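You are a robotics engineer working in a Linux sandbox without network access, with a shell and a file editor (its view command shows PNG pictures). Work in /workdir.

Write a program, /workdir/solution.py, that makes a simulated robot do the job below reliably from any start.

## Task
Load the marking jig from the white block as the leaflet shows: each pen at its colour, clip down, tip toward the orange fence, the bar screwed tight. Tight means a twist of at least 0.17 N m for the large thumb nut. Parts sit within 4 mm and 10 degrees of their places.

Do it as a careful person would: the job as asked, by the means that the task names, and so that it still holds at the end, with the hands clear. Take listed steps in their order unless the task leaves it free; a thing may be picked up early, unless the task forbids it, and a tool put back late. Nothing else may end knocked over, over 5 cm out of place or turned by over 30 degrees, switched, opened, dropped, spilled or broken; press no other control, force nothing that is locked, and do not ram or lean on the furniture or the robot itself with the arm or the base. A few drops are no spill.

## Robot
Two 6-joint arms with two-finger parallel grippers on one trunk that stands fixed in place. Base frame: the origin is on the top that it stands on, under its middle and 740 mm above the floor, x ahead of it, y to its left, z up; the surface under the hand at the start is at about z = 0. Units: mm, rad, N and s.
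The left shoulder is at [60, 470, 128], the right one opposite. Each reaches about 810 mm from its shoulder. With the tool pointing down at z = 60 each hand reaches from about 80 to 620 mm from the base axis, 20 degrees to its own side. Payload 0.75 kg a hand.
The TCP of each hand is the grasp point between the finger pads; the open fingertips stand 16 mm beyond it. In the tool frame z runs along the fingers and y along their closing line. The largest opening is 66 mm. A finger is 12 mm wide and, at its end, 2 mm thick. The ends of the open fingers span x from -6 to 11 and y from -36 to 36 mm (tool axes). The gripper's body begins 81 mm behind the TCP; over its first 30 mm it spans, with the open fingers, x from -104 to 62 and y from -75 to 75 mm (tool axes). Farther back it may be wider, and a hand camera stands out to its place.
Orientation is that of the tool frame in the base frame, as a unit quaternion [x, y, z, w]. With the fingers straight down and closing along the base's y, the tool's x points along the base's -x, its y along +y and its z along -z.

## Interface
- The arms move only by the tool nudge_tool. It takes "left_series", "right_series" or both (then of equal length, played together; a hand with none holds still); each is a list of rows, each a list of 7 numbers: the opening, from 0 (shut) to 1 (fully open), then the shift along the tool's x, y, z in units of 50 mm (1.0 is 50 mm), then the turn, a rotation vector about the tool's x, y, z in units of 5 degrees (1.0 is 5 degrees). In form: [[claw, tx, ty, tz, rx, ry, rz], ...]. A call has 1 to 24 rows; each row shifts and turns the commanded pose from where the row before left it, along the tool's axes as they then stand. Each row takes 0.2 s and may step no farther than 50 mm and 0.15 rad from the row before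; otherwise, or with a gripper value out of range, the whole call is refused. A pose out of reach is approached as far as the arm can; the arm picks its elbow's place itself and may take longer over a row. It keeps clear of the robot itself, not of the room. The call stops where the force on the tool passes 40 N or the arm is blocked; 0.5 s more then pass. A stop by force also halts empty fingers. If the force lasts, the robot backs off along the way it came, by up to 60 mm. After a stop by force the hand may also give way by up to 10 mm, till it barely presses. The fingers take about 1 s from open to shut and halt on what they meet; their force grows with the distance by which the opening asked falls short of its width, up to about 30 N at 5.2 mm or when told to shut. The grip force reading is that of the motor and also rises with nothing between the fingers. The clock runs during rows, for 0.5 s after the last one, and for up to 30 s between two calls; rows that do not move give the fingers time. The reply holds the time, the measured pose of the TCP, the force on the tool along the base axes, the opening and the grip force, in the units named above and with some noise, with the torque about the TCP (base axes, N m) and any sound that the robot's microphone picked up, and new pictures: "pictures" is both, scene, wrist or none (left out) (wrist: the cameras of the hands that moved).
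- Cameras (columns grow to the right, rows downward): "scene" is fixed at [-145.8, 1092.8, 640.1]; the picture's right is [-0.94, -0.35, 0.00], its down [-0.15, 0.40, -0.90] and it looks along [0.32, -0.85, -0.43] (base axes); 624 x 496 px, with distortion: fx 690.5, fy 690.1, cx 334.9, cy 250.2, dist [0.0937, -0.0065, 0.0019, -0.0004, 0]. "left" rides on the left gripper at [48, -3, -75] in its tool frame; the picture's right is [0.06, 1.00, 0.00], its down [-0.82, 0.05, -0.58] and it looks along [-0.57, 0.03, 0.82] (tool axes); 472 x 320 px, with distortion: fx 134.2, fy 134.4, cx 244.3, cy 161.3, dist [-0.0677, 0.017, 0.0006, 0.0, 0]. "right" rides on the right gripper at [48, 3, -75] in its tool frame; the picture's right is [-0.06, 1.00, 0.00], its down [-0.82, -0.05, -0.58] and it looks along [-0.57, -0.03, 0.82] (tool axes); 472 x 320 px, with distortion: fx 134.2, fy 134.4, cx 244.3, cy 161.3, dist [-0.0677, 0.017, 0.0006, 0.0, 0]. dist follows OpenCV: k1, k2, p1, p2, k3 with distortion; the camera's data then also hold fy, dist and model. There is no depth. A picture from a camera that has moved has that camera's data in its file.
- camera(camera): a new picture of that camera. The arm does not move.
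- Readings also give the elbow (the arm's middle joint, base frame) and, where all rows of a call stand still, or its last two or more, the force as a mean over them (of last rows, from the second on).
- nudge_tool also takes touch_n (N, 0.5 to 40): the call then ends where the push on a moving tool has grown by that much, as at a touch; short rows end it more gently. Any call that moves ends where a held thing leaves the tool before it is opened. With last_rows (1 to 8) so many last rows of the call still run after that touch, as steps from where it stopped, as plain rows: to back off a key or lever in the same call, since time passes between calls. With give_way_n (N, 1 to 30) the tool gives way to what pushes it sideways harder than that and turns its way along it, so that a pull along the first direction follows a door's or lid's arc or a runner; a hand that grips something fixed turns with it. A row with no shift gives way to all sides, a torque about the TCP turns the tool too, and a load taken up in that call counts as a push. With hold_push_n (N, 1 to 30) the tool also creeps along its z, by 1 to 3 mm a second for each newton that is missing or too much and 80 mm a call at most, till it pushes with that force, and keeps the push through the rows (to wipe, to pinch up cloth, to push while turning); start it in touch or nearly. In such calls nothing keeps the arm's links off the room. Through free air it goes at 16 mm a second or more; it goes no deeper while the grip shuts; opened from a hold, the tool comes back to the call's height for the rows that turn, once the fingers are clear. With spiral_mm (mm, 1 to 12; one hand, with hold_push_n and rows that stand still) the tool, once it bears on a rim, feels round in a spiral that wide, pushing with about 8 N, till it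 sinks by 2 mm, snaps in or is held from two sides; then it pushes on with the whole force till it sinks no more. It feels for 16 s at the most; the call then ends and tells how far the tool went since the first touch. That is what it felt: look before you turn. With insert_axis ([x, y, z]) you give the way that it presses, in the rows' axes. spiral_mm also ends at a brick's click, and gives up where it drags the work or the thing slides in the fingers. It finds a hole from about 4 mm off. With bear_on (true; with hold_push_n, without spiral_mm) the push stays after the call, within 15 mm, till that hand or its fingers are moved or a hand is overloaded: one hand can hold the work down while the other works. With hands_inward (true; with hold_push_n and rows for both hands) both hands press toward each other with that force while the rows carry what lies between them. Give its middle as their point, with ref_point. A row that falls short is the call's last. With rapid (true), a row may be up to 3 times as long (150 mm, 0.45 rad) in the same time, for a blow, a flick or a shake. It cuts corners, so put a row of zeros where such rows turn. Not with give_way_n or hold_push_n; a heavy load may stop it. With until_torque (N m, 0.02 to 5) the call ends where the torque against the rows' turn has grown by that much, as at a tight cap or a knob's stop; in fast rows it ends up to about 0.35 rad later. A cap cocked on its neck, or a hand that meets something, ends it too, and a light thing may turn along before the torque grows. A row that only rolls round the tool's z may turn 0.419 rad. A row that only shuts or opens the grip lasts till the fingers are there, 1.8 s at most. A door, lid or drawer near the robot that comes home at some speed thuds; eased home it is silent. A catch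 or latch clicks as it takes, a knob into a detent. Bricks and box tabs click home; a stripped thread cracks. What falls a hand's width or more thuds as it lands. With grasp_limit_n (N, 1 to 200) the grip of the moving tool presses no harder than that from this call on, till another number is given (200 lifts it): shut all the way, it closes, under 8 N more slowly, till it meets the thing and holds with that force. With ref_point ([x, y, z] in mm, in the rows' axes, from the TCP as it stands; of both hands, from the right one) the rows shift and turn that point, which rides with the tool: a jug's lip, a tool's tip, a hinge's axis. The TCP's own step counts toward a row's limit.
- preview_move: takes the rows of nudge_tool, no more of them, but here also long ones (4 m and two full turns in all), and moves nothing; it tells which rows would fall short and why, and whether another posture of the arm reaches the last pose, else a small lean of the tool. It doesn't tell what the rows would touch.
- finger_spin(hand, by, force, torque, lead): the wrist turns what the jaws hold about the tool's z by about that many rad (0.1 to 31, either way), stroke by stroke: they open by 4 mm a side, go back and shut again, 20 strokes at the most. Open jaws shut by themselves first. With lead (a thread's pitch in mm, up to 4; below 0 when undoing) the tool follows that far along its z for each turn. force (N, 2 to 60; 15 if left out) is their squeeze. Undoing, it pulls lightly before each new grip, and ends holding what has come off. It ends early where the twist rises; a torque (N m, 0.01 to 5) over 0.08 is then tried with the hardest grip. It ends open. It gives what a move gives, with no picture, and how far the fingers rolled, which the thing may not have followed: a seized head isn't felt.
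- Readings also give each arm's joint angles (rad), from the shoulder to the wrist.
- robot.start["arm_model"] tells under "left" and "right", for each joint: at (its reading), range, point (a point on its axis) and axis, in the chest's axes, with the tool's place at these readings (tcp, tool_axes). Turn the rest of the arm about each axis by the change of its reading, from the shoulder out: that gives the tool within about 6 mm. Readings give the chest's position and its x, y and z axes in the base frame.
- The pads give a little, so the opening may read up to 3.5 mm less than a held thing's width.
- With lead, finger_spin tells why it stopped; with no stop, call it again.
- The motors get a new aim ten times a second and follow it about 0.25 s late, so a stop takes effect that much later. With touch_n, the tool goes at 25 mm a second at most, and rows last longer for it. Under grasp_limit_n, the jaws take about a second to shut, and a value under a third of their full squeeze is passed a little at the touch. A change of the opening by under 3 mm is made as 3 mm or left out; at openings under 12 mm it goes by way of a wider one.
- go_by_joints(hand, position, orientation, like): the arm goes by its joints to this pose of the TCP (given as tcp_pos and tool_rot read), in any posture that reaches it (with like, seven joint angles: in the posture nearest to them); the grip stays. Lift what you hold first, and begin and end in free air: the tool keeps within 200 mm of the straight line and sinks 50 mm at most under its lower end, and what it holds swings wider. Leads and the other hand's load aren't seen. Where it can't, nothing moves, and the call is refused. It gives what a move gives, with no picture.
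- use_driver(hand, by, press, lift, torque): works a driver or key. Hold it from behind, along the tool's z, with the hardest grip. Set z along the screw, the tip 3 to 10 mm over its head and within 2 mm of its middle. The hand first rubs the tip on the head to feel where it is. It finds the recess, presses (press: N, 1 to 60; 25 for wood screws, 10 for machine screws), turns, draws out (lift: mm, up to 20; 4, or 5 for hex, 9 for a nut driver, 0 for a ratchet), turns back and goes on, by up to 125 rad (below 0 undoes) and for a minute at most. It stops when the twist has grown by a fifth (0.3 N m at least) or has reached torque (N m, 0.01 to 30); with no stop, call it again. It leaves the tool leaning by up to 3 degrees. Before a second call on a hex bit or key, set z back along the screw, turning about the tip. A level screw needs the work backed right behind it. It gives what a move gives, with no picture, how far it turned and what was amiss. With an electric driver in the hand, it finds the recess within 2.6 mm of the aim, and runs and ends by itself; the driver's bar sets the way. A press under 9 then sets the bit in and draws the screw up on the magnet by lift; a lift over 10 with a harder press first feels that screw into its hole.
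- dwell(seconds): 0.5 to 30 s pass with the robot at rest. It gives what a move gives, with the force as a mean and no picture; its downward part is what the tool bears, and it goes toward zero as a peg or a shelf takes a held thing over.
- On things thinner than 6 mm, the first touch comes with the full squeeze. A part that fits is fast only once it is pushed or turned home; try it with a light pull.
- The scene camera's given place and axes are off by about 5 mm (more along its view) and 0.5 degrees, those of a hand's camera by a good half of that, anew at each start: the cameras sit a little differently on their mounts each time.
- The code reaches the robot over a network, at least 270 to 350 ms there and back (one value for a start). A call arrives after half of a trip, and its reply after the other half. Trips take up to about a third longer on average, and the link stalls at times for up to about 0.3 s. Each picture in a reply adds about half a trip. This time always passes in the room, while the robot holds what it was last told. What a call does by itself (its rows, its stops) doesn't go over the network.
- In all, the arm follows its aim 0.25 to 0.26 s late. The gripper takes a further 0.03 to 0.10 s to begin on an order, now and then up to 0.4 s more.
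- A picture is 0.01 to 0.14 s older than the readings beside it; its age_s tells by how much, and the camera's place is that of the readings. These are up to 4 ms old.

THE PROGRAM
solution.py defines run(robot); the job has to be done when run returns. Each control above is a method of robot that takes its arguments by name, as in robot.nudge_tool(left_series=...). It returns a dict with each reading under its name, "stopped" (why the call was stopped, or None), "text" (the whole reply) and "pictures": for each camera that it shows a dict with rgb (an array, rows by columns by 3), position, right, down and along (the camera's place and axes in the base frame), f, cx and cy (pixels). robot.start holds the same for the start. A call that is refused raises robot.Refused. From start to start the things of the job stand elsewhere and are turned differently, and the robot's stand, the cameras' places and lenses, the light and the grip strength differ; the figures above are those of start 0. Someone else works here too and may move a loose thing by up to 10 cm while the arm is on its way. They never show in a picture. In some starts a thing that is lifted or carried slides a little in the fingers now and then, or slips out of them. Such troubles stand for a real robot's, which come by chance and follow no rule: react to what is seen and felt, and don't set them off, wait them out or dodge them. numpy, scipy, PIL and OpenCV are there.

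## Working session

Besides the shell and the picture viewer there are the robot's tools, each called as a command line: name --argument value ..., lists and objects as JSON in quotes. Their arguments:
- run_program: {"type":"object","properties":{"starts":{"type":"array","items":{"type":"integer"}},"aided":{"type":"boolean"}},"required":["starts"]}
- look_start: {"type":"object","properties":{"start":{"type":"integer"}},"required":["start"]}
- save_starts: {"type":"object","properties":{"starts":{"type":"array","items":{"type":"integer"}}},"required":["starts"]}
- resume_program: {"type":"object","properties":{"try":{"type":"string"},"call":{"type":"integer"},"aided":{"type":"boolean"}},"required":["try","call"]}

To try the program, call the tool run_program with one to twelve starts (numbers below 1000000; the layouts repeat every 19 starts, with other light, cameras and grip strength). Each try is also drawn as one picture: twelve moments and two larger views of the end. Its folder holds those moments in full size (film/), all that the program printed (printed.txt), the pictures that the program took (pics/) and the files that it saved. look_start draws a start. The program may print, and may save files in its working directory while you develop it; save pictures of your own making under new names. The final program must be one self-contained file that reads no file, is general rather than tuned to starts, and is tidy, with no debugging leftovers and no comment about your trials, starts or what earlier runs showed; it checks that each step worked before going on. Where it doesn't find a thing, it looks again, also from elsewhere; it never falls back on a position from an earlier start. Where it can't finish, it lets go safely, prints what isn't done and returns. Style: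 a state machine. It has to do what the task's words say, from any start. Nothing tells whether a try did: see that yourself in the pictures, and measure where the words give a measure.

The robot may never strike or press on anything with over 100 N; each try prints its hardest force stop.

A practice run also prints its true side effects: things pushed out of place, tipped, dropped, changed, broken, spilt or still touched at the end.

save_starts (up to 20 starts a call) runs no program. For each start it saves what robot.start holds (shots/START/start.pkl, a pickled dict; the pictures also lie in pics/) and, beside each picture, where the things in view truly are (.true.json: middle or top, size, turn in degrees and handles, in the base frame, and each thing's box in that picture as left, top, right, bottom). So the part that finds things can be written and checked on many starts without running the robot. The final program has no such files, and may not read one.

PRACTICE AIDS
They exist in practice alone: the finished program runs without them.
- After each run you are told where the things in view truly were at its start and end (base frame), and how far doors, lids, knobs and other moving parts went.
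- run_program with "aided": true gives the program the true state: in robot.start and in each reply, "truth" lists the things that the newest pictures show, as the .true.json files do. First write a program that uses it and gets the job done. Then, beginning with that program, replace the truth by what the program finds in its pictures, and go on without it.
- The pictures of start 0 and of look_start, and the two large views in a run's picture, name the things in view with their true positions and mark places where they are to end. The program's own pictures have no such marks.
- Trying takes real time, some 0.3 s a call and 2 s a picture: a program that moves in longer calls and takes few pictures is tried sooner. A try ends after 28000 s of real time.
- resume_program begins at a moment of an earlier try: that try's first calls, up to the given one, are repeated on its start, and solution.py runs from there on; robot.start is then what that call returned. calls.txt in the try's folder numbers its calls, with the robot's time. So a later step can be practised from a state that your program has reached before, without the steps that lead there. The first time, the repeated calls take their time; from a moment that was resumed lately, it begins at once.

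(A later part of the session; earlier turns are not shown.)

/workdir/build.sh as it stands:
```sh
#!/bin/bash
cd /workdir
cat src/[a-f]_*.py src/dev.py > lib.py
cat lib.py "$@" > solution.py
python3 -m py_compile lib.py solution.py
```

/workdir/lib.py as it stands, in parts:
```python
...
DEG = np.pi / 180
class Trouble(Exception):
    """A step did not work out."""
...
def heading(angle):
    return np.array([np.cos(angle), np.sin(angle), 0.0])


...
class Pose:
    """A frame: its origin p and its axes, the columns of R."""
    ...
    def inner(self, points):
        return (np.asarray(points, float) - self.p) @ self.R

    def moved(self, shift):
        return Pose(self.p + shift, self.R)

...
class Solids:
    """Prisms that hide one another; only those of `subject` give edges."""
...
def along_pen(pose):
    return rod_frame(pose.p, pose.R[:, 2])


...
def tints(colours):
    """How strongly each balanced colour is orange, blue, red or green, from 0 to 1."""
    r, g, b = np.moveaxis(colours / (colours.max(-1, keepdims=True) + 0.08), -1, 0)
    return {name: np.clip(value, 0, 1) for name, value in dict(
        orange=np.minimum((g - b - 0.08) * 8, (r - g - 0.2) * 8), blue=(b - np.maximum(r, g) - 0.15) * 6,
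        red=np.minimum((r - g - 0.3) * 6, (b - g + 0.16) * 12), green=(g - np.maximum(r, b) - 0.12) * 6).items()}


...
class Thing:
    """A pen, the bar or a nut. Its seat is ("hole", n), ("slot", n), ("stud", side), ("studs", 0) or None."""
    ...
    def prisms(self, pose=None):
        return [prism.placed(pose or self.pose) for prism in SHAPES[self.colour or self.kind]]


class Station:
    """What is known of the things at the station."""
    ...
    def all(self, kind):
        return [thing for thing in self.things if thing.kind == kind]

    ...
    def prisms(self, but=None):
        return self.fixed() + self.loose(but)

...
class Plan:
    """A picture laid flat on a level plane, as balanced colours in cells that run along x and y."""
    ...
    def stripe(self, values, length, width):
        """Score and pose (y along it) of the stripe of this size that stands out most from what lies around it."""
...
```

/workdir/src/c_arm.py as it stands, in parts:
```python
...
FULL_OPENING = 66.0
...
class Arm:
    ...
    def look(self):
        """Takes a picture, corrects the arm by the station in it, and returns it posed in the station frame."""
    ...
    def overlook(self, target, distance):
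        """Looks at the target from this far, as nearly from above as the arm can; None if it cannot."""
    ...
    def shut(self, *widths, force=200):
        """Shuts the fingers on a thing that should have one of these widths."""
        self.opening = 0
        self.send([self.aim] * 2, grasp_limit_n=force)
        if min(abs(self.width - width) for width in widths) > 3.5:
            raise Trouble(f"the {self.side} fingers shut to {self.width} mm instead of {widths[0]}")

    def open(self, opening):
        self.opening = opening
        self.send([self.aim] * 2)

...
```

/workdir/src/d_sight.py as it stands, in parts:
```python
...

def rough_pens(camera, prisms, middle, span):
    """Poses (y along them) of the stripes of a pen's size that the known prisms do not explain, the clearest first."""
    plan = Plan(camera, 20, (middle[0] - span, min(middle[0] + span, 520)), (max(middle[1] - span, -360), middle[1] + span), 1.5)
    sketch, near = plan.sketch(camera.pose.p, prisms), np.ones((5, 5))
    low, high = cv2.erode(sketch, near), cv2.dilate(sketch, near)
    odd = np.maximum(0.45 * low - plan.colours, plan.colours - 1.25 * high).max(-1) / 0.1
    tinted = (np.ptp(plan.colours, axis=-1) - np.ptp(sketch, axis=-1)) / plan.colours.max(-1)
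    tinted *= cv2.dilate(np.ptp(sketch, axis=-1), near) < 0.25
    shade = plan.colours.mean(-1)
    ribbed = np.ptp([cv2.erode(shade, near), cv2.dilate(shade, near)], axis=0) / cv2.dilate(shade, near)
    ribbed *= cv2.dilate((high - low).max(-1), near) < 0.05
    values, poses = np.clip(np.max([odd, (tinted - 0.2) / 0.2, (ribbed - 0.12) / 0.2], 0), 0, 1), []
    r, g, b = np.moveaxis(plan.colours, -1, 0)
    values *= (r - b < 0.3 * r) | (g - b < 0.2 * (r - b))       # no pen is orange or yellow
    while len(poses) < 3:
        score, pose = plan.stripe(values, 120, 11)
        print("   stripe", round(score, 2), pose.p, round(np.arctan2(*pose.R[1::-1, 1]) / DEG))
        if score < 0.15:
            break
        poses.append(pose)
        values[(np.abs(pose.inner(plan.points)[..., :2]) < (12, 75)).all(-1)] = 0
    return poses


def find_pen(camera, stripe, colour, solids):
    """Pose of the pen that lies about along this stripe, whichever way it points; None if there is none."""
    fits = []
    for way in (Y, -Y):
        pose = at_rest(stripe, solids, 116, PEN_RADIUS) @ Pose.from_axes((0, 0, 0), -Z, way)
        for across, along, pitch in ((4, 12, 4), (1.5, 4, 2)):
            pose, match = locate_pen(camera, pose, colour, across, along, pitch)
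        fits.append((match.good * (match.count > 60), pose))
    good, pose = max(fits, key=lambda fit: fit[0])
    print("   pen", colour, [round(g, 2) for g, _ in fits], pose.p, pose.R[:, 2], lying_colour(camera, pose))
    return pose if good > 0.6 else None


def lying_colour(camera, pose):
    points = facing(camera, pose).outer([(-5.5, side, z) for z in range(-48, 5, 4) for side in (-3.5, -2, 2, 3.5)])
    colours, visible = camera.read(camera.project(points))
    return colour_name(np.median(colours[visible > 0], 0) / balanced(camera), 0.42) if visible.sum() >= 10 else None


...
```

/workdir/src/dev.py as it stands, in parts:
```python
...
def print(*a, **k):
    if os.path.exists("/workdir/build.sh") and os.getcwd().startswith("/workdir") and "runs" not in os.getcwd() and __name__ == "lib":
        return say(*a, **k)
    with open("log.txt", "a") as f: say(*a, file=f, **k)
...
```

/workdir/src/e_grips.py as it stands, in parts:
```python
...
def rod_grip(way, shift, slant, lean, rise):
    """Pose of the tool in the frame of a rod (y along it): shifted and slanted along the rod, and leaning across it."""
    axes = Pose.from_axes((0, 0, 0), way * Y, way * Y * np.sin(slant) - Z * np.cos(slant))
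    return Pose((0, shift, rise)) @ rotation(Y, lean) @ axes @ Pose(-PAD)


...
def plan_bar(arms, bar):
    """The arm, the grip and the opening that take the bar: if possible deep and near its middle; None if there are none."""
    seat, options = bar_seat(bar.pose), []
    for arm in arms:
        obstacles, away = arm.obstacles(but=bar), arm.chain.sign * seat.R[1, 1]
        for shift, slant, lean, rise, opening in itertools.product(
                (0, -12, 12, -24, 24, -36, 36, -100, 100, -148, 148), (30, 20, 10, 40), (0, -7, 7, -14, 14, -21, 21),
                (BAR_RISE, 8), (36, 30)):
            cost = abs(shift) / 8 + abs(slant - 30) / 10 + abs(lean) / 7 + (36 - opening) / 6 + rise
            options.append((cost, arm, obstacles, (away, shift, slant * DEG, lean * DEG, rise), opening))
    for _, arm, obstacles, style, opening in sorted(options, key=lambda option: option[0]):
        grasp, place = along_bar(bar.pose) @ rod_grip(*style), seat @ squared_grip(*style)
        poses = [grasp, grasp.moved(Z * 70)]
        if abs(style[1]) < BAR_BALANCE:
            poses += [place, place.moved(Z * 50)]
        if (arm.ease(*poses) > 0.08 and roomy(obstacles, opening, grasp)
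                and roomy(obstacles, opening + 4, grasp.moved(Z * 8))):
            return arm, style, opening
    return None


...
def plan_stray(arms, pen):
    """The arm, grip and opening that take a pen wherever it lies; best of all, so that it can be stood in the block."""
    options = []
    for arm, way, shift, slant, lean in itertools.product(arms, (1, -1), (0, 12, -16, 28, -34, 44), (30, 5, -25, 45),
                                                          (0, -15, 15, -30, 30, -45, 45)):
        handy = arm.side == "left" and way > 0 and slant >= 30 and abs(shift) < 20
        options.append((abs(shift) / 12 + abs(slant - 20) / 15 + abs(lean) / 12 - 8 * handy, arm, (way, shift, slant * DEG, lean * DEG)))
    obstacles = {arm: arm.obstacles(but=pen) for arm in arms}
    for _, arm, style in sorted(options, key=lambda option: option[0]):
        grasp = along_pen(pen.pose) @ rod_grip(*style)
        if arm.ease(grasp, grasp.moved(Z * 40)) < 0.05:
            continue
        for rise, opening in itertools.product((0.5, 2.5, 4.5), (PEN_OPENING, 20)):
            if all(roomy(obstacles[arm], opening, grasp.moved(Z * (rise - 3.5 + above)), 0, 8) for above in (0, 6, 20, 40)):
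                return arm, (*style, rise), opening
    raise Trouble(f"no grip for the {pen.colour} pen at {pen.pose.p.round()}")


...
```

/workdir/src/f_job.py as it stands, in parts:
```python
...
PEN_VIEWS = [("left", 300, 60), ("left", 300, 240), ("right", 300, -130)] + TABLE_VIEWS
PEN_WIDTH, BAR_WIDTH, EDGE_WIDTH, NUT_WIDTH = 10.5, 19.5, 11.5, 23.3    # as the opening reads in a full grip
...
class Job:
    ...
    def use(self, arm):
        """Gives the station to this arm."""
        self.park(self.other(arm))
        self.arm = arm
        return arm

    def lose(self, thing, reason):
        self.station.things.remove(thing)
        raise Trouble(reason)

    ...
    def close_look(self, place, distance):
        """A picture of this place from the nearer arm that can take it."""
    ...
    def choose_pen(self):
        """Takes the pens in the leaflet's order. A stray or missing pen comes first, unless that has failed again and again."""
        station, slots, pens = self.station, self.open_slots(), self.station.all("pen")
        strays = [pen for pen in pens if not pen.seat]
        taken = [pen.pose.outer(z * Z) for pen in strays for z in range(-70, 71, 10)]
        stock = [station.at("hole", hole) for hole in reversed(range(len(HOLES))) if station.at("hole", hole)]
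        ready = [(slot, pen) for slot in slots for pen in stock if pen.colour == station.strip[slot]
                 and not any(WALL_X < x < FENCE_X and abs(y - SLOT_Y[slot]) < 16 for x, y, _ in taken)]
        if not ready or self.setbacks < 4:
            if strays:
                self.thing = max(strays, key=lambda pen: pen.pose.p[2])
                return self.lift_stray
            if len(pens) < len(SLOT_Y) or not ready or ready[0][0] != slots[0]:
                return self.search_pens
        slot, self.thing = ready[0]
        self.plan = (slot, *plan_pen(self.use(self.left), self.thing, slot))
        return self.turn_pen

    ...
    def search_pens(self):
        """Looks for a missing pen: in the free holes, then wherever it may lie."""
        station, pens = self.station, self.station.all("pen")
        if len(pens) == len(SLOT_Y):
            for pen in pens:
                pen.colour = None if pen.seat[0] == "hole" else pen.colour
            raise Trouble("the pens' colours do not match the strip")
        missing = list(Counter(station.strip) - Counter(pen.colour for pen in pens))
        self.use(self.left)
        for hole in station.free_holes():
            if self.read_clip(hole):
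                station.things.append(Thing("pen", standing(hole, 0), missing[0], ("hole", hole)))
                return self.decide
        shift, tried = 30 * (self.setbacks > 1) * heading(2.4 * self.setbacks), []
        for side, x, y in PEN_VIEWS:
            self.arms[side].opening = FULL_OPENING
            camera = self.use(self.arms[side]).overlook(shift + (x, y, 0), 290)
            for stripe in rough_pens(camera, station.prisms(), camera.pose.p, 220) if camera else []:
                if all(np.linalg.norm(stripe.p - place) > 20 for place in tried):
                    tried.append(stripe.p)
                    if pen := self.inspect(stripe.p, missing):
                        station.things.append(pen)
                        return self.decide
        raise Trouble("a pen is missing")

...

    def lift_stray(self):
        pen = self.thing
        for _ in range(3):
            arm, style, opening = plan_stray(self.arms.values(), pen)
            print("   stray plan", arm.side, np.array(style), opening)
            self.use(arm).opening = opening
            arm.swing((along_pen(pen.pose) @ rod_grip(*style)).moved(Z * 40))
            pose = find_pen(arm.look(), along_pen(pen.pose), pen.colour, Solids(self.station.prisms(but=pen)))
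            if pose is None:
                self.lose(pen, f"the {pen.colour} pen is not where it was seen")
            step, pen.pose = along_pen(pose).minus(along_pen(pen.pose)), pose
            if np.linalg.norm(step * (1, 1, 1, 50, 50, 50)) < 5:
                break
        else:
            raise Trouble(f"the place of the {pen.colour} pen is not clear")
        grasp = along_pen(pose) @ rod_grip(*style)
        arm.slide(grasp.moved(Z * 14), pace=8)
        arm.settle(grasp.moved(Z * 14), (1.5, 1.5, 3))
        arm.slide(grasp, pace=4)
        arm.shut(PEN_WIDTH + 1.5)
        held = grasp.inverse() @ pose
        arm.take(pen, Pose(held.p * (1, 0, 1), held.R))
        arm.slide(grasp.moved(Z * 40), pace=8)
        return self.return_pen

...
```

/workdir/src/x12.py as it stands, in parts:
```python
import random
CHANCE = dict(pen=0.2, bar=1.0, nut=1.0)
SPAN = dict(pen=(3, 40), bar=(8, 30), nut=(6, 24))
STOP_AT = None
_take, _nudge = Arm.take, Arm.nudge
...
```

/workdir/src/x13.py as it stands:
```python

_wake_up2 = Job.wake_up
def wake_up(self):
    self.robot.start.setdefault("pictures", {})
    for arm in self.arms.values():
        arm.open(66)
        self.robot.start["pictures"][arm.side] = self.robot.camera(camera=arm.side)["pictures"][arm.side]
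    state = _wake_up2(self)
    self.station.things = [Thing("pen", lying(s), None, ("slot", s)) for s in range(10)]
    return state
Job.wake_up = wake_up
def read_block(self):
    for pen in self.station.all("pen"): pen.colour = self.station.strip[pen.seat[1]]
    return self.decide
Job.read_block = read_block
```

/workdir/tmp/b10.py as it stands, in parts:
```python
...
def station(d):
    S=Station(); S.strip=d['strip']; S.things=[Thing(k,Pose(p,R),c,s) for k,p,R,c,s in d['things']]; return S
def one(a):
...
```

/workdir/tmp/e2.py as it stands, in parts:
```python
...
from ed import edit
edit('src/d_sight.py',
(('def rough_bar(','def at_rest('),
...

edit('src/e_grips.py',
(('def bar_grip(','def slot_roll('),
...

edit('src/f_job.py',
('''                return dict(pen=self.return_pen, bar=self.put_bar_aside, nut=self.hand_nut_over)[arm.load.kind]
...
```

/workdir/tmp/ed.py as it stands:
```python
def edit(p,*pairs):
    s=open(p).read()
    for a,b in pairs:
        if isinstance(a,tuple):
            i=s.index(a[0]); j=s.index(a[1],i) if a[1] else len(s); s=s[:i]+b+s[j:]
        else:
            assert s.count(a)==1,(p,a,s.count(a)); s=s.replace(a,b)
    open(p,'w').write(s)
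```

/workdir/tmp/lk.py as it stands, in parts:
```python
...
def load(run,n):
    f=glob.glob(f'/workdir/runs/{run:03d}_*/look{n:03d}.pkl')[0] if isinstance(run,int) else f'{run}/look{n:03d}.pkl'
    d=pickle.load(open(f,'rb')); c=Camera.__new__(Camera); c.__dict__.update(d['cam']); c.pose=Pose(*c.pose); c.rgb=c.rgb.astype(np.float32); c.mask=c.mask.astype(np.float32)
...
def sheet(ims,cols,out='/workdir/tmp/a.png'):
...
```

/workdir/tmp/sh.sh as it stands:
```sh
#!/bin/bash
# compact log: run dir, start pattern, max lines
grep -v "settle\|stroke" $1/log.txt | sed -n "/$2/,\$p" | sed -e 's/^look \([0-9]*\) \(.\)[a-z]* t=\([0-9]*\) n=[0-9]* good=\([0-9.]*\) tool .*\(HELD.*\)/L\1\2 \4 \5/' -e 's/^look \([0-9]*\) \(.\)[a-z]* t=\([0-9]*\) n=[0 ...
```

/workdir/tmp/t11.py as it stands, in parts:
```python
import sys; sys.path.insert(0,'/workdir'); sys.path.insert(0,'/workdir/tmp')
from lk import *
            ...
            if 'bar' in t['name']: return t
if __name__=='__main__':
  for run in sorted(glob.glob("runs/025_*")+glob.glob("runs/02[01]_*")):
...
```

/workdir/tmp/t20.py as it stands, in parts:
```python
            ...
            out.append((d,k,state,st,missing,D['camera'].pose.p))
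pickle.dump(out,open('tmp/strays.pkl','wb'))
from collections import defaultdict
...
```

```bash
cd /workdir && python3 - <<'E'
import sys; sys.path.insert(0,'tmp')
from ed import edit
edit('src/e_grips.py', ("        grasp = along_pen(pen.pose) @ rod_grip(*style)\n", "        grasp = along_pen(pen.pose) @ rod_grip(*style, 0)\n"),
 ("grasp.moved(Z * (rise - 3.5 + above))", "grasp.moved(Z * (rise + above))"))
E
./build.sh src/x12.py
cat > tmp/t21.py <<'E'
import sys; sys.path.insert(0,'/workdir/tmp')
from t11 import *
def full_station(d):
    st=Station(); st.strip=d['strip']; st.things=[Thing(k,Pose(p,R),c,s) for k,p,R,c,s in d['things'] if s or k!='pen']; return st
def rough3(camera, prisms, colour, middle, span):
    plan = Plan(camera, 20, (middle[0] - span, min(middle[0] + span, 505)), (max(middle[1] - span, -360), middle[1] + span), 1.5)
    sketch, near = plan.sketch(camera.pose.p, prisms), np.ones((5, 5))
    low, high = cv2.erode(sketch.max(-1), near), cv2.dilate(sketch.max(-1), near)
    shade = plan.colours.max(-1)
    plain = np.clip((0.3 - np.ptp(plan.colours, axis=-1) / (shade + 0.15)) / 0.1, 0, 1)
    if colour == "black":
        values = plain * np.clip((np.minimum(0.42 * low, 0.36) - cv2.erode(shade, near[:2, :2])) / 0.08, 0, 1)
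    elif colour == "grey":
        ribbed = (1 - cv2.erode(shade, near) / cv2.dilate(shade, near) - 0.12) / 0.2 * (cv2.dilate(high - low, near) < 0.05)
        values = plain * np.clip(np.where(sketch.max(-1) < 0.7, (shade - 0.55) / 0.1 * np.where(high < 0.7, 1, 0.4), np.maximum(ribbed, 0.25) * (shade > 0.45)), 0, 1)
    else:
        values = tints(plan.colours)[colour] * (cv2.dilate(tints(sketch)[colour], near) < 0.1)
    out=[]; V=values.copy()
    while len(out) < 3:
        score, pose = plan.stripe(values, 110, 10)
        out.append((score,pose))
        values[(np.abs(pose.inner(plan.points)[..., :2]) < (12, 75)).all(-1)] = 0
    return out,V,plan
def cases():
    for d,k,state,st,missing,p in pickle.load(open('tmp/strays.pkl','rb')):
        if state=='search_pens' and len(st)==1 and len(missing)==1 and st[0][0][2]<60: yield d,k,st[0],missing[0]
if __name__=='__main__':
    ims=[]
    for d,k,(c,yaw,tilt),col in cases():
        if len(sys.argv)>1 and col not in sys.argv[1:]: continue
        D=load(d,k); cam=D['camera']; 
        if np.linalg.norm((cam.pose.p-c)[:2])>220: continue
        out,V,plan=rough3(cam,full_station(D).prisms(),col,cam.pose.p,220)
        def hit(p):
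            q=cam.pose.p+(c-cam.pose.p)*(20-cam.pose.p[2])/(c-cam.pose.p)[2]
            e=p.inner(q); return abs(e[0])<7 and abs(e[1])<35 and abs(p.R[:,1]@heading(yaw*DEG))<0.2
        print(d[5:],k,col,c,round(cam.pose.p[2]),*[f"{s:.2f}{'*' if hit(p) else ' '}" for s,p in out])
        ims.append(np.hstack([(np.clip(plan.colours[...,::-1],0,1.2)*200*(0.5+0.5*plan.visible[...,None])).astype(np.uint8),np.repeat((V*plan.visible*255).astype(np.uint8)[...,None],3,-1)]))
    sheet(ims[::max(1,len(ims)//12)][:12],3)
E
python3 tmp/t21.py
```

```text
019_start48 20 blue [138. 252.   5.] 200 0.08  0.08  0.08 
019_start48 21 blue [138. 252.   5.] 291 0.07  0.07  0.07 
019_start48 36 blue [138. 252.   5.] 290 0.79* 0.08  0.08 
019_start48 37 blue [138. 252.   5.] 200 0.83* 0.08  0.08 
019_start48 124 grey [403.  25.   8.] 288 0.51  0.40  0.38 
019_start48 125 grey [403.  25.   8.] 197 0.45  0.16  0.16 
019_start49 17 blue [311.  65.  27.] 287 0.90* 0.08  0.08 
019_start49 18 blue [311.  65.  27.] 198 0.13  0.08  0.08 
019_start49 19 blue [311.  65.  27.] 199 0.88* 0.08  0.08 
019_start49 37 blue [366. 141.  31.] 288 0.75  0.08  0.08 
019_start49 38 blue [366. 141.  31.] 198 0.27  0.08  0.08 
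019_start49 39 blue [366. 141.  31.] 198 0.87  0.08  0.08 
019_start50 24 blue [408. 163.   5.] 290 0.82* 0.08  0.08 
019_start50 26 blue [408. 163.   5.] 199 0.83* 0.08  0.08 
019_start50 44 blue [342. 177.   5.] 289 0.79* 0.08  0.08 
019_start50 45 blue [342. 177.   5.] 200 0.79* 0.08  0.08 
019_start51 24 blue [422. 124.   5.] 290 0.77* 0.08  0.08 
019_start51 25 blue [422. 124.   5.] 198 0.87* 0.08  0.08 
020_start63 79 grey [412. 372.   5.] 199 0.51  0.18  0.17 
020_start63 82 grey [412. 372.   5.] 290 0.43* 0.26  0.21 
030_start84 32 blue [370. 176.  12.] 286 0.71* 0.08  0.08 
030_start84 33 blue [370. 176.  12.] 202 0.87* 0.08  0.08 
030_start85 56 red [282. 176.  16.] 288 0.68  0.08  0.08 
030_start85 57 red [282. 176.  16.] 202 0.68  0.08  0.08 
030_start86 72 grey [351. -77.  38.] 290 0.65* 0.49  0.35 
030_start86 73 grey [351. -77.  38.] 193 0.89  0.31  0.22 
030_start86 77 grey [351. -77.  38.] 198 0.70* 0.49  0.44 
030_start86 78 grey [351. -77.  38.] 200 0.73  0.46  0.45 
030_start86 79 grey [351. -77.  38.] 201 0.70  0.44  0.33 
030_start86 80 grey [351. -77.  38.] 290 0.51* 0.50  0.45 
030_start86 81 grey [351. -77.  38.] 192 0.76  0.76  0.63*
030_start86 82 grey [351. -77.  38.] 198 0.95  0.83  0.25 
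030_start86 83 grey [351. -77.  38.] 292 0.70  0.68  0.56 
030_start86 84 grey [351. -77.  38.] 198 0.75  0.48  0.35 
030_start86 85 grey [351. -77.  38.] 200 0.72  0.50  0.14 
030_start86 86 grey [351. -77.  38.] 201 0.58* 0.41  0.34 
030_start86 88 grey [351. -77.  38.] 200 0.46* 0.37  0.14 
030_start86 89 grey [351. -77.  38.] 200 0.55* 0.33  0.28 
030_start86 94 grey [351. -77.  38.] 197 0.69  0.47  0.37 
030_start86 95 grey [351. -77.  38.] 294 0.47  0.47  0.34 
030_start86 96 grey [351. -77.  38.] 202 0.46  0.36  0.26 
030_start87 59 green [311. -39.  27.] 289 0.78* 0.07  0.07 
030_start87 60 green [311. -39.  27.] 199 0.74* 0.08  0.08 
030_start87 93 grey [ 308. -118.   28.] 291 0.67* 0.47  0.33 
030_start87 95 grey [ 308. -118.   28.] 202 0.69* 0.21  0.21 
030_start87 96 grey [ 308. -118.   28.] 200 0.60* 0.35  0.18 
030_start87 98 grey [ 308. -118.   28.] 200 0.43  0.18  0.18 
030_start87 99 grey [ 308. -118.   28.] 199 0.66  0.51  0.34 
030_start87 100 grey [ 308. -118.   28.] 199 0.68* 0.45  0.35 
030_start87 128 grey [ 314. -117.   39.] 289 0.56  0.32  0.27 
030_start87 133 grey [ 314. -117.   39.] 196 0.75  0.40  0.39 
030_start87 134 grey [ 314. -117.   39.] 199 0.46  0.40* 0.24 
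030_start87 135 grey [ 314. -117.   39.] 198 0.70  0.48  0.33 
030_start88 33 blue [264.  97.  40.] 289 0.46* 0.08  0.08 
030_start88 34 blue [264.  97.  40.] 201 0.36* 0.08  0.08 
030_start88 35 blue [264.  97.  40.] 201 0.32  0.08  0.08 
030_start88 36 blue [264.  97.  40.] 198 0.43* 0.08  0.08 
```

```bash
cd /workdir && python3 tmp/t21.py grey >/dev/null
```

```text
(no output)
```

View /workdir/tmp/a.png

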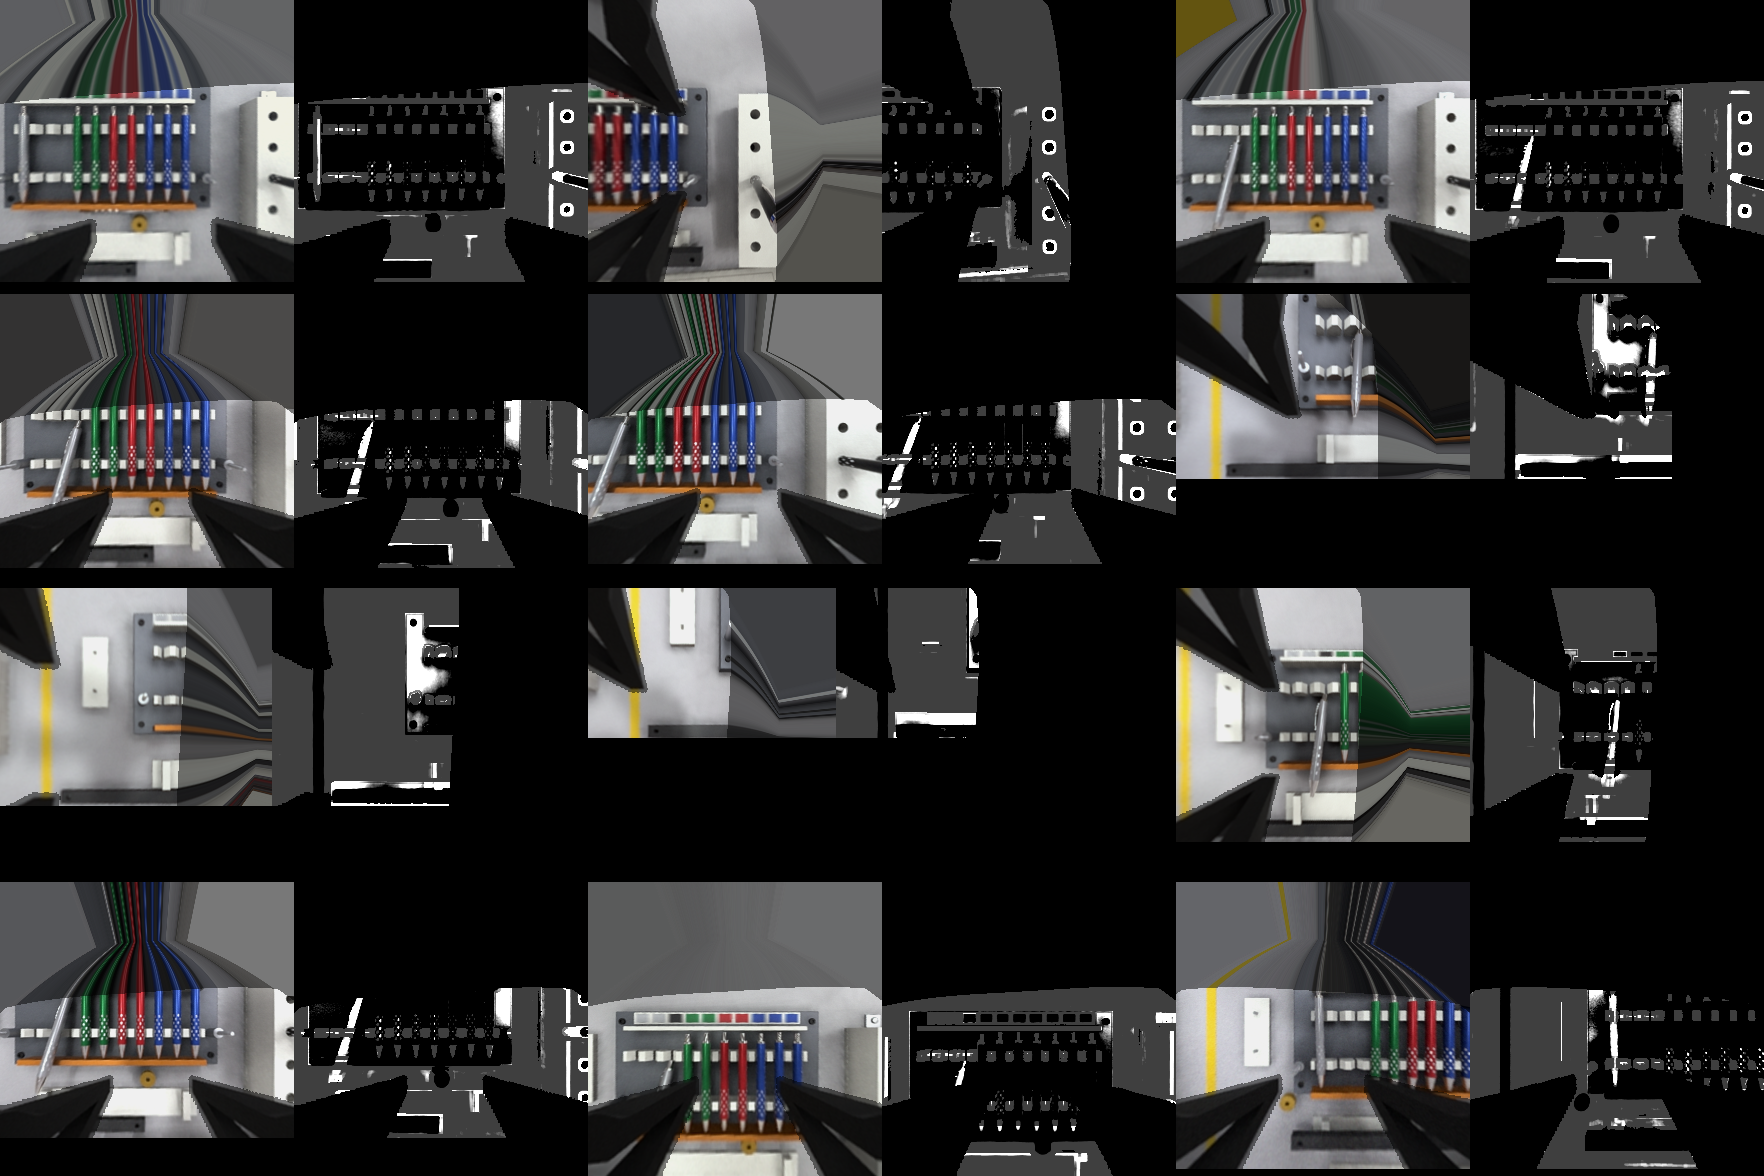

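```bash
cd /workdir && python3 - <<'E'
import sys; sys.path.insert(0,'tmp')
from ed import edit
edit('src/d_sight.py', (("def rough_pens(", "def find_pen("), '''def pen_likeness(plan, sketch, colour):
    """How much each cell looks like a pen of this colour that the sketch does not explain, from 0 to 1."""
    near, shade, expected = np.ones((5, 5)), plan.colours.max(-1), sketch.max(-1)
    low, high = cv2.erode(expected, near), cv2.dilate(expected, near)
    plain = np.clip((0.3 - np.ptp(plan.colours, axis=-1) / (shade + 0.15)) / 0.1, 0, 1)
    if colour == "black":
        return plain * np.clip((np.minimum(0.42 * low, 0.36) - cv2.erode(shade, near[:2, :2])) / 0.08, 0, 1)
    if colour == "grey":
        bright = (shade - 0.55) / 0.1 * np.where(high < 0.7, 1, 0.4)
        ribbed = (0.88 - cv2.erode(shade, near) / cv2.dilate(shade, near)) / 0.2 * (high - low < 0.05)
        return plain * np.clip(np.where(expected < 0.7, bright * (low > 0.48), ribbed * (shade > 0.45)), 0, 1)
    return tints(plan.colours)[colour] * (cv2.dilate(tints(sketch)[colour], near) < 0.1)


def rough_pens(camera, prisms, colour, middle, span):
    """Poses (y along them) of the stripes that may be a stray pen of this colour, the clearest first."""
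    plan = Plan(camera, 20, (middle[0] - span, min(middle[0] + span, 505)), (max(middle[1] - span, -360), middle[1] + span), 1.5)
    values, poses = pen_likeness(plan, plan.sketch(camera.pose.p, prisms), colour).astype(np.float32), []
    values -= cv2.morphologyEx(values, cv2.MORPH_OPEN, np.ones((14, 14)))
    while len(poses) < 4:
        score, pose = plan.stripe(values, 110, 10)
        print("   stripe", round(score, 2), pose.p, round(np.arctan2(*pose.R[1::-1, 1]) / DEG))
        if score < 0.18:
            break
        poses.append(pose)
        values[(np.abs(pose.inner(plan.points)[..., :2]) < (12, 75)).all(-1)] = 0
    return poses


'''))
E
./build.sh src/x12.py
cat > tmp/t22.py <<'E'
import sys; sys.path.insert(0,'/workdir/tmp')
from t21 import *
last=[]
def pr(*a,**k): last.append(a)
lib.print=pr
for d,k,(c,yaw,tilt),col in cases():
    D=load(d,k); cam=D['camera']
    if col not in sys.argv[1:] : continue
    prisms=full_station(D).prisms(); res=[]
    close=cam.pose.p[2]<250
    del last[:]
    stripes=rough_pens(cam,prisms,col,cam.pose.p,130 if close else 220); sc=[a[1] for a in last]
    for s,stripe in zip(sc,stripes):
        q=cam.pose.p+(c-cam.pose.p)*(20-cam.pose.p[2])/(c-cam.pose.p)[2]; e=stripe.inner(q)
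        hit=abs(e[0])<8 and abs(e[1])<35 and abs(stripe.R[:,1]@heading(yaw*DEG))<0.3
        t=f"{s:.2f}{'*' if hit else ''}"
        if close:
            find_pen(cam,stripe,col,Solids(prisms)); a=last[-1]
            t+=f"[{max(a[2]):.2f} {a[5]} e{np.linalg.norm(a[3]-c):.0f}]"
        res.append(t)
    print(d[5:],k,'C' if close else 'F',round(np.linalg.norm((cam.pose.p-c)[:2])),*res)
E
python3 tmp/t22.py grey | awk '$3=="C" || $4<230'
```

```text
019_start48 124 F 107 0.76 0.62 0.40 0.35
019_start48 125 C 88 0.57[0.60 black e64] 0.34[0.73 grey e128] 0.24[0.44 None e189] 0.22[0.39 grey e94]
020_start63 79 C 199
020_start63 80 C 429 0.52[0.61 black e468] 0.41[0.52 grey e437] 0.32[0.54 grey e349]
020_start63 81 C 298 0.35[0.58 black e294] 0.29[0.49 grey e265]
020_start63 82 F 195 0.51* 0.24 0.23
020_start63 83 C 323 0.44[0.63 black e286] 0.22[0.46 grey e312] 0.20[0.58 black e403] 0.19[0.52 grey e393]
020_start63 84 C 288 0.46[0.23 grey e196] 0.30[0.50 grey e247] 0.27[0.44 None e325] 0.23[0.00 grey e156]
020_start63 85 C 316 0.29[0.60 grey e309] 0.25[0.47 grey e273]
020_start63 87 C 373 0.39[0.54 black e321] 0.19[0.58 grey e343]
020_start63 88 C 367 0.34[0.61 grey e438] 0.29[0.45 grey e443] 0.23[0.63 grey e324]
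020_start63 89 C 347 0.25[0.58 grey e412] 0.18[0.43 grey e323]
020_start63 91 C 781 0.21[0.41 None e732]
030_start86 72 F 145 0.73* 0.60 0.33 0.32
030_start86 73 C 136 0.31[0.44 grey e191] 0.23[0.31 grey e225]
030_start86 74 C 313
030_start86 75 C 285 0.24[0.39 grey e247]
030_start86 77 C 117 0.66*[0.55 grey e11] 0.26[0.55 grey e223] 0.23[0.51 grey e152]
030_start86 78 C 143 0.35[0.43 grey e159] 0.27[0.51 grey e221]
030_start86 79 C 174 0.24[0.39 grey e241] 0.19[0.50 grey e289]
030_start86 80 F 75 0.57* 0.36 0.22 0.21
030_start86 81 C 106 0.57*[0.46 grey e19] 0.25[0.49 grey e28] 0.23[0.38 black e212] 0.23[0.47 grey e163]
030_start86 82 C 193 0.24[0.10 grey e346] 0.18[0.00 None e79]
030_start86 83 F 107 0.38 0.29 0.25 0.23
030_start86 84 C 150 0.26[0.32 grey e87]
030_start86 85 C 199
030_start86 86 C 117 0.44[0.55 grey e11] 0.37[0.37 grey e86] 0.26*[0.64 grey e10] 0.23[0.42 None e129]
030_start86 88 C 10 0.53*[0.54 grey e8] 0.31[0.43 grey e93] 0.31[0.43 grey e138] 0.28[0.76 grey e122]
030_start86 89 C 79 0.62*[0.68 grey e5] 0.40[0.63 grey e117] 0.39[0.55 grey e127] 0.27[0.49 grey e81]
030_start86 90 C 301 0.41[0.34 grey e350] 0.32[0.00 grey e352]
030_start86 92 C 478 0.49[0.32 grey e472] 0.29[0.20 grey e544]
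030_start86 93 C 481 0.52[0.38 grey e539] 0.42[0.35 grey e472] 0.31[0.38 None e574]
030_start86 94 C 126 0.28[0.47 grey e236] 0.24*[0.55 grey e18]
030_start86 95 F 146 0.60 0.32 0.31 0.22
030_start86 96 C 155 0.25[0.58 grey e87] 0.20*[0.00 None e12]
030_start86 97 C 311 0.30[0.00 None e253] 0.26[0.47 grey e249]
030_start87 93 F 180 0.76* 0.59 0.36 0.36
030_start87 94 C 346
030_start87 95 C 13 0.65*[0.83 grey e2] 0.29[0.41 grey e85] 0.29[0.59 grey e77] 0.25[0.57 grey e87]
030_start87 96 C 34 0.57*[0.76 grey e1] 0.36[0.58 black e109] 0.22[0.37 grey e87] 0.21[0.62 grey e50]
030_start87 98 C 217 0.34[0.54 grey e331] 0.31[0.59 grey e237]
030_start87 99 C 181 0.25[0.37 grey e280]
030_start87 100 C 153 0.37[0.62 grey e201] 0.34[0.57 grey e259] 0.26[0.71 grey e76] 0.22[0.57 grey e177]
030_start87 128 F 147 0.73 0.36 0.29 0.23
030_start87 129 C 347
030_start87 130 C 234 0.24[0.57 grey e190]
030_start87 131 C 362 0.23[0.34 grey e269]
030_start87 133 C 126 0.38[0.64 grey e92] 0.28[0.51 grey e76]
030_start87 134 C 190 0.36[0.68 grey e215] 0.26[0.37 grey e273]
030_start87 135 C 164 0.36[0.71 grey e207] 0.31[0.55 grey e259] 0.22[0.61 grey e99]
```

```bash
cd /workdir && python3 - <<'E'
import sys; sys.path.insert(0,'tmp')
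from ed import edit
edit('src/d_sight.py', ('"""Poses (y along them) of the stripes that may be a stray pen of this colour, the clearest first."""', '"""Scores and poses (y along them) of the stripes that may be a stray pen of this colour, the clearest first."""'),
 ("values, poses = pen_likeness", "values, stripes = pen_likeness"), ("while len(poses) < 4:", "while len(stripes) < 3:"),
 ("        poses.append(pose)\n", "        stripes.append((score, pose))\n"), ("= 0\n    return poses\n", "= 0\n    return stripes\n"),
 ('"""Pose of the pen that lies about along this stripe, whichever way it points; None if there is none."""', '"""How well a pen fits about along this stripe, whichever way it points, and its pose."""'),
 ("    return pose if good > 0.6 else None\n", "    return good, pose\n"))
edit('src/f_job.py', (("        shift, tried = 30 *", "    def lift_stray"), '''        shift = 30 * (self.setbacks > 1) * heading(2.4 * self.setbacks)
        for side, x, y in PEN_VIEWS:
            self.arms[side].opening = FULL_OPENING
            camera = self.use(self.arms[side]).overlook(shift + (x, y, 0), 290)
            for colour in sorted(set(missing)) if camera else []:
                for score, stripe in rough_pens(camera, station.prisms(), colour, camera.pose.p, 220):
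                    if self.doubt(colour) < 2 * score + 0.8 and (pen := self.inspect(stripe.p, colour)):
                        station.things.append(pen)
                        return self.decide
        raise Trouble("a pen is missing")

    def doubt(self, colour):
        """How clearly a stray pen has to show; shadows and the jig's teeth can look like the untinted ones."""
        return (1.6 if colour in ("grey", "black") else 1.1) - 0.08 * self.setbacks

    def inspect(self, place, colour):
        """A pen of this colour that a close look shows about this place, if there is one."""
        best = self.doubt(colour), None
        with contextlib.suppress(Trouble):
            camera, prisms = self.close_look(place, 180), self.station.prisms()
            for score, stripe in rough_pens(camera, prisms, colour, place, 100):
                good, pose = find_pen(camera, stripe, colour, Solids(prisms))
                known = any(np.linalg.norm((pen.pose.p - pose.p)[:2]) < 6 and pen.pose.p[2] > pose.p[2] - 6
                            for pen in self.station.all("pen"))
                if good > 0.45 and 2 * score + good > best[0] and not known and lying_colour(camera, pose) == colour:
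                    best = 2 * score + good, Thing("pen", pose, colour)
        return best[1]

'''),
 ("""            arm, style, opening = plan_stray(self.arms.values(), pen)
""", """            plan = plan_stray(self.arms.values(), pen)
            if plan is None:
                self.lose(pen, f"no grip for the {pen.colour} pen")
            arm, style, opening = plan
"""),
 ("""            pose = find_pen(arm.look(), along_pen(pen.pose), pen.colour, Solids(self.station.prisms(but=pen)))
            if pose is None:
""", """            good, pose = find_pen(arm.look(), along_pen(pen.pose), pen.colour, Solids(self.station.prisms(but=pen)))
            if good < 0.55:
"""),
 ("""            raise Trouble(f"the place of the {pen.colour} pen is not clear")""", """            self.lose(pen, f"the place of the {pen.colour} pen is not clear")"""),
 ("""        arm.shut(PEN_WIDTH + 1.5)
""", """        try:
            arm.shut(PEN_WIDTH + 1.5)
        except Trouble as trouble:
            self.lose(pen, trouble)
"""))
edit('src/e_grips.py', ("""    raise Trouble(f"no grip for the {pen.colour} pen at {pen.pose.p.round()}")""", "    return None"),
 ("that take a pen wherever it lies; best of all, so that it can be stood in the block.", "that take a stray pen, if possible so that it can be stood in the block; or None."))
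edit('src/x12.py', ("CHANCE = dict(pen=0.2,", "CHANCE = dict(pen=0.0,"), ("nut=2)\n", "nut=0)\n"))
E
./build.sh src/x12.py src/x13.py; grep -n " 104[0-9]\.[0-9] s\| 105[0-9]\.[0-9] s" runs/030_start88/calls.txt;  grep -n " 86[0-9]\.[0-9] s\| 87[0-9]\.[0-9] s" runs/030_start89/calls.txt; grep -n " 64[0-9]\.[0-9] s\| 65[0-9]\.[0-9] s" runs/030_start86/calls.txt; grep -n " 81[0-9]\.[0-9] s" runs/030_start87/calls.txt
```

```text
482:482 1040.4 s nudge_tool
483:483 1041.4 s go_by_joints
484:484 1043.7 s dwell
485:485 1045.1 s nudge_tool
486:486 1046.1 s go_by_joints
487:487 1050.5 s nudge_tool
488:488 1051.7 s nudge_tool
489:489 1052.7 s go_by_joints
490:490 1055.6 s nudge_tool
491:491 1055.8 s camera
492:492 1057.5 s go_by_joints
402:402 861.8 s nudge_tool
403:403 862.9 s go_by_joints
404:404 865.2 s dwell
405:405 866.6 s nudge_tool
406:406 867.6 s go_by_joints
407:407 871.8 s nudge_tool
408:408 873.0 s nudge_tool
409:409 874.0 s go_by_joints
410:410 877.2 s nudge_tool
411:411 877.5 s camera
412:412 879.3 s go_by_joints
277:277 641.1 s nudge_tool
278:278 642.2 s go_by_joints
279:279 648.0 s nudge_tool
280:280 649.5 s nudge_tool
281:281 650.9 s nudge_tool
282:282 652.0 s go_by_joints
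283:283 654.6 s nudge_tool
284:284 655.0 s camera
285:285 657.0 s go_by_joints
286:286 658.9 s nudge_tool
287:287 659.3 s camera
358:358 814.0 s nudge_tool
359:359 815.7 s nudge_tool
360:360 817.0 s nudge_tool
361:361 818.1 s go_by_joints
```

```bash
cd /workdir && sed -i 's/^STOP_AT = None/STOP_AT = "lift_nut"/; s/^LEFT = .*/LEFT = dict(pen=0, bar=0, nut=0)/' src/x12.py && ./build.sh src/x12.py src/x13.py
```

```text
(no output)
```

resume_program --try "runs/030_start88" --call 488 --aided true

```text
start 88: the program ran to its end; ended at 1298 s after 105 calls; force stops 0; side effects: none; picture: runs/031_start88/film.png
truly, at the start (base frame, mm): thick pen middle [251.0, 231.0, 76.0], turned 8.0 degrees; thick pen middle [209.0, 280.0, 76.0], turned -14.0 degrees; thick pen middle [335.0, 230.0, 76.0], turned 20.0 degrees; thick pen middle [335.0, 279.0, 76.0], turned 0.0 degrees; thick pen middle [209.0, 231.0, 76.0], turned -6.0 degrees; thick pen middle [251.0, 279.0, 76.0], turned 12.0 degrees; thick pen middle [377.0, 232.0, 76.0], turned -18.0 degrees; thick pen middle [293.0, 231.0, 76.0], turned 5.0 degrees; thick pen middle [377.0, 278.0, 76.0], turned 16.0 degrees; thick pen middle [293.0, 279.0, 76.0], turned -9.0 degrees; clamp bar middle [429.0, -112.0, 22.0], turned -91.0 degrees; large thumb nut middle [15.0, -86.0, 8.0], turned -17.0 degrees; large thumb nut middle [104.0, 39.0, 8.0], turned -96.0 degrees; pen grip middle [355.0, -445.0, 33.0], turned -70.0 degrees; ink refill middle [354.0, -386.0, 52.0], turned -90.0 degrees; pen grip middle [305.0, -445.0, 33.0], turned -90.0 degrees
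truly, at the end (base frame, mm): thick pen middle [263.0, 117.0, 27.0], turned 90.0 degrees; thick pen middle [264.0, 65.0, 27.0], turned 90.0 degrees; thick pen middle [259.0, 91.0, 27.0], turned 90.0 degrees; thick pen middle [263.0, 13.0, 27.0], turned -90.0 degrees; thick pen middle [263.0, 39.0, 27.0], turned -90.0 degrees; thick pen middle [263.0, -39.0, 27.0], turned -90.0 degrees; thick pen middle [261.0, -13.0, 27.0], turned -90.0 degrees; thick pen middle [262.0, -65.0, 27.0], turned -90.0 degrees; thick pen middle [264.0, -117.0, 27.0], turned -90.0 degrees; thick pen middle [262.0, -91.0, 27.0], turned -90.0 degrees; clamp bar middle [296.0, -1.0, 41.0], turned -90.0 degrees; large thumb nut middle [15.0, -86.0, 8.0], turned -17.0 degrees; large thumb nut middle [104.0, 39.0, 8.0], turned -96.0 degrees; ink refill middle [354.0, -386.0, 52.0], turned -90.0 degrees; ink refill middle [304.0, -386.0, 52.0], turned -90.0 degrees; leaflet middle [569.0, 30.0, 133.0], turned -90.0 degrees
early finish
```

resume_program --try "runs/030_start89" --call 408 --aided true

```text
start 89: the program ran to its end; ended at 1223 s after 161 calls; force stops 0; side effects: none; picture: runs/032_start89/film.png
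truly, at the start (base frame, mm): thick pen middle [301.0, 231.0, 76.0], turned 8.0 degrees; thick pen middle [259.0, 280.0, 76.0], turned -14.0 degrees; thick pen middle [385.0, 230.0, 76.0], turned 20.0 degrees; thick pen middle [385.0, 279.0, 76.0], turned 0.0 degrees; thick pen middle [259.0, 231.0, 76.0], turned -6.0 degrees; thick pen middle [301.0, 279.0, 76.0], turned 12.0 degrees; thick pen middle [427.0, 232.0, 76.0], turned -18.0 degrees; thick pen middle [343.0, 231.0, 76.0], turned 5.0 degrees; thick pen middle [427.0, 279.0, 76.0], turned 16.0 degrees; thick pen middle [343.0, 280.0, 76.0], turned -9.0 degrees; clamp bar middle [460.0, 0.0, 22.0], turned -90.0 degrees; large thumb nut middle [449.0, -262.0, 8.0], turned 58.0 degrees; large thumb nut middle [91.0, -237.0, 8.0], turned 84.0 degrees; leaflet middle [606.0, -22.0, 133.0], turned -88.0 degrees; ink refill middle [304.0, -386.0, 52.0], turned -90.0 degrees; ink refill middle [254.0, -386.0, 52.0], turned -90.0 degrees
truly, at the end (base frame, mm): thick pen middle [314.0, 117.0, 27.0], turned 90.0 degrees; thick pen middle [312.0, 65.0, 27.0], turned 90.0 degrees; thick pen middle [314.0, 91.0, 27.0], turned 90.0 degrees; thick pen middle [313.0, 13.0, 27.0], turned 90.0 degrees; thick pen middle [312.0, 39.0, 27.0], turned 90.0 degrees; thick pen middle [313.0, -39.0, 27.0], turned -90.0 degrees; thick pen middle [313.0, -13.0, 27.0], turned -90.0 degrees; thick pen middle [312.0, -65.0, 27.0], turned -90.0 degrees; thick pen middle [310.0, -117.0, 27.0], turned 90.0 degrees; thick pen middle [313.0, -91.0, 27.0], turned 90.0 degrees; clamp bar middle [347.0, 0.0, 41.0], turned -90.0 degrees; large thumb nut middle [449.0, -262.0, 8.0], turned 58.0 degrees; large thumb nut middle [91.0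, -237.0, 8.0], turned 84.0 degrees; leaflet middle [606.0, -22.0, 133.0], turned -88.0 degrees; ink refill middle [404.0, -386.0, 52.0], turned -90.0 degrees; ink refill middle [254.0, -386.0, 52.0], turned -90.0 degrees
reach_for_bar: the bar is not where it was seen
reach_for_bar: the bar is not where it was seen
early finish
```

```bash
cd /workdir && tmp/sh.sh runs/031_start88 reach_for_bar 50 | sed 's/| seat [^|]*//g';tmp/sh.sh runs/032_start89 reach_for_bar 70 | sed 's/| seat [^|]*//g'
```

```text
== reach_for_bar t 1141.4 |L11l 0.79| bar [428.67 9.79 5.47] False 123 0.8| bar [428.65 0.48 5.47] False 119 0.76| bar [430.12 -5.21 10.08] True 111 0.32| bar [430.12 -5.33 10.11] True 111 0.32|L12l 0.55| bar [428.99 9.71 4.95] False 140 0.55|L13r 0.58| bar [428.59 9.77 5.14] False 131 0.42| bar plan right [1. 0. 0.52 0. 8. ] 36|L14r 0.64| bar [428.72 9.74 4.74] False 153 0.79| bar [431.36 9.8 10.03] True 145 0.17
== lift_bar t 1180.7 (np.float64(1.0), 0, 0.5235987755982988, 0.0, 8)
== put_bar_aside t 1197.2 
== reach_for_bar t 1222.3 |L15r 0.83| bar [ 167.6 -173.99 5.5 ] False 178 0.99| bar [ 167.6 -173.98 5.5 ] False 178 0.99| bar [ 170.75 -179.22 10.07] True 89 0.88| bar [ 170.85 -167.47 10.07] True 91 0.84|L16r 0.87| bar [ 167.27 -174.09 5.48] False 158 1.0| bar shift 0.0| bar [ 167.27 -174.1 5.48] False 158 1.0| bar plan left [-1. 0. 0.7 0. 3.5] 36|L17l 0.87| bar [ 167.5 -173.9 5.8] False 155 1.0| bar [ 170.74 -174.13 10.23] True 139 0.5
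== lift_bar t 1252.7 (np.float64(-1.0), 0, 0.6981317007977318, 0.0, 3.5)
== lay_bar t 1263.4 |L18l 0.86 HELD bar [0.18 0.63 0.58] tilt 180 yaw -90.0|L19l 0.80 HELD bar [0.78 0.13 1.44] tilt 179 yaw -90.0| watch [ 0.05 -0. 0.24 -0.01 0. 0.41] 0.83 at [346.12 1.01 69.49]|L20r 0.53| watch -1.5 0.43 at [346.35 -0.29 69.82]| bar height 4.4 [-0.4, 5.6, 18.7]|L21l 0.81| bar seat [-0.82 -0.05 0.5 0.2 -0.01 0.04] 83 0.76
== finish_early t 1297.4 |early finish|
== reach_for_bar t 959.0 |L11l 0.81| bar [424.27 1.27 5.79] False 109 0.29| bar [416.42 1.09 5.88] False 105 0.96| bar [428.83 -0.52 9.96] True 91 0.29| bar [428.91 -3.59 10. ] True 113 0.46|L12l 0.78| bar [416.66 0.88 6.29] False 136 0.97| bar shift 0.0| bar [416.66 0.86 6.31] False 136 0.97| bar plan right [1. 0. 0.52 0.24 8. ] 30|L13r 0.64| bar [422.55 1.15 5.38] False 87 0.2| bar [428.12 0.7 10.02] True 62 0.06|reach_for_bar: the bar is not where it was seen
== recover t 992.0 
== survey t 1004.0 |L14r 0.78|L15r 0.71|L16l 0.73|L17l 0.77| bar [416.27 1.61 5.43] False 75 0.96| survey [('nut', array([ 93., -236., 8.])), ('nut', array([ 449., -262., 8.])), ('bar', array([416., 2., 6.]))] [504.21 -35.56 -3.19]
== reach_for_bar t 1027.3 |L18l 0.82| bar [416.4 1.11 5.83] False 112 0.99| bar [416.4 1.1 5.84] False 112 0.99| bar [418.68 -3.4 10.02] True 115 0.5| bar [425.02 -2.94 10.02] True 105 0.22|L19l 0.81| bar [416.72 0.91 6.22] False 138 0.98| bar shift 0.0| bar [416.72 0.89 6.24] False 138 0.98| bar plan right [1. 0. 0.52 0.24 8. ] 30|L20r 0.69| bar [428.2 1.03 5.45] False 89 0.1| bar [430.12 0.67 10. ] True 65 0.14|reach_for_bar: the bar is not where it was seen
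== recover t 1054.6 
== survey t 1067.3 |L21r 0.83|L22r 0.75|L23l 0.75|L24l 0.81| bar [416.39 1.37 5.74] False 117 0.85| survey [('nut', array([ 93., -236., 8.])), ('nut', array([ 449., -262., 8.])), ('bar', array([416., 1., 6.]))] [502.1 -25.63 0.51]
== reach_for_bar t 1091.2 |L25l 0.80| bar [416.55 0.94 5.86] False 113 0.97| bar [416.55 0.92 5.86] False 113 0.97| bar [418.85 -3.39 10.02] True 115 0.5| bar [425.51 -3.02 10.01] True 106 0.24|L26l 0.81| bar [416.68 0.88 6.2 ] False 138 0.95| bar shift 0.0| bar [416.68 0.88 6.2 ] False 138 0.95| bar plan right [1. 0. 0.52 0.24 8. ] 30|L27r 0.67| bar [423.47 1.02 5.59] False 93 0.06| bar [429.82 0.62 10.06] True 75 0.09
== lift_bar t 1119.5 (np.float64(1.0), 0, 0.5235987755982988, 0.24434609527920614, 8)
== put_bar_aside t 1136.6 
== reach_for_bar t 1147.5 |L28l 0.82| bar [460.38 1.01 20.98] False 115 0.97| bar [460.38 0.97 20.99] False 115 0.97| bar [458.4 -4. 25.67] True 115 0.22| bar [462.14 -4.06 25.67] True 115 0.5|L29l 0.85| bar [460.13 0.5 21.43] False 55 0.85|
```

```bash
cd /workdir && sed 's/for s in range(10)\]/for s in range(7)] + [Thing("pen", standing(h, 0), c, ("hole", h)) for h, c in ((2, "black"), (7, "grey"))]/; s/pen.colour = self.station.strip/pen.colour = pen.colour or self.station.strip/' src/x13.py > src/x14.py && sed -i 's/^STOP_AT = .*/STOP_AT = "reach_for_bar"/' src/x12.py && ./build.sh src/x12.py src/x14.py
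```

```text
(no output)
```

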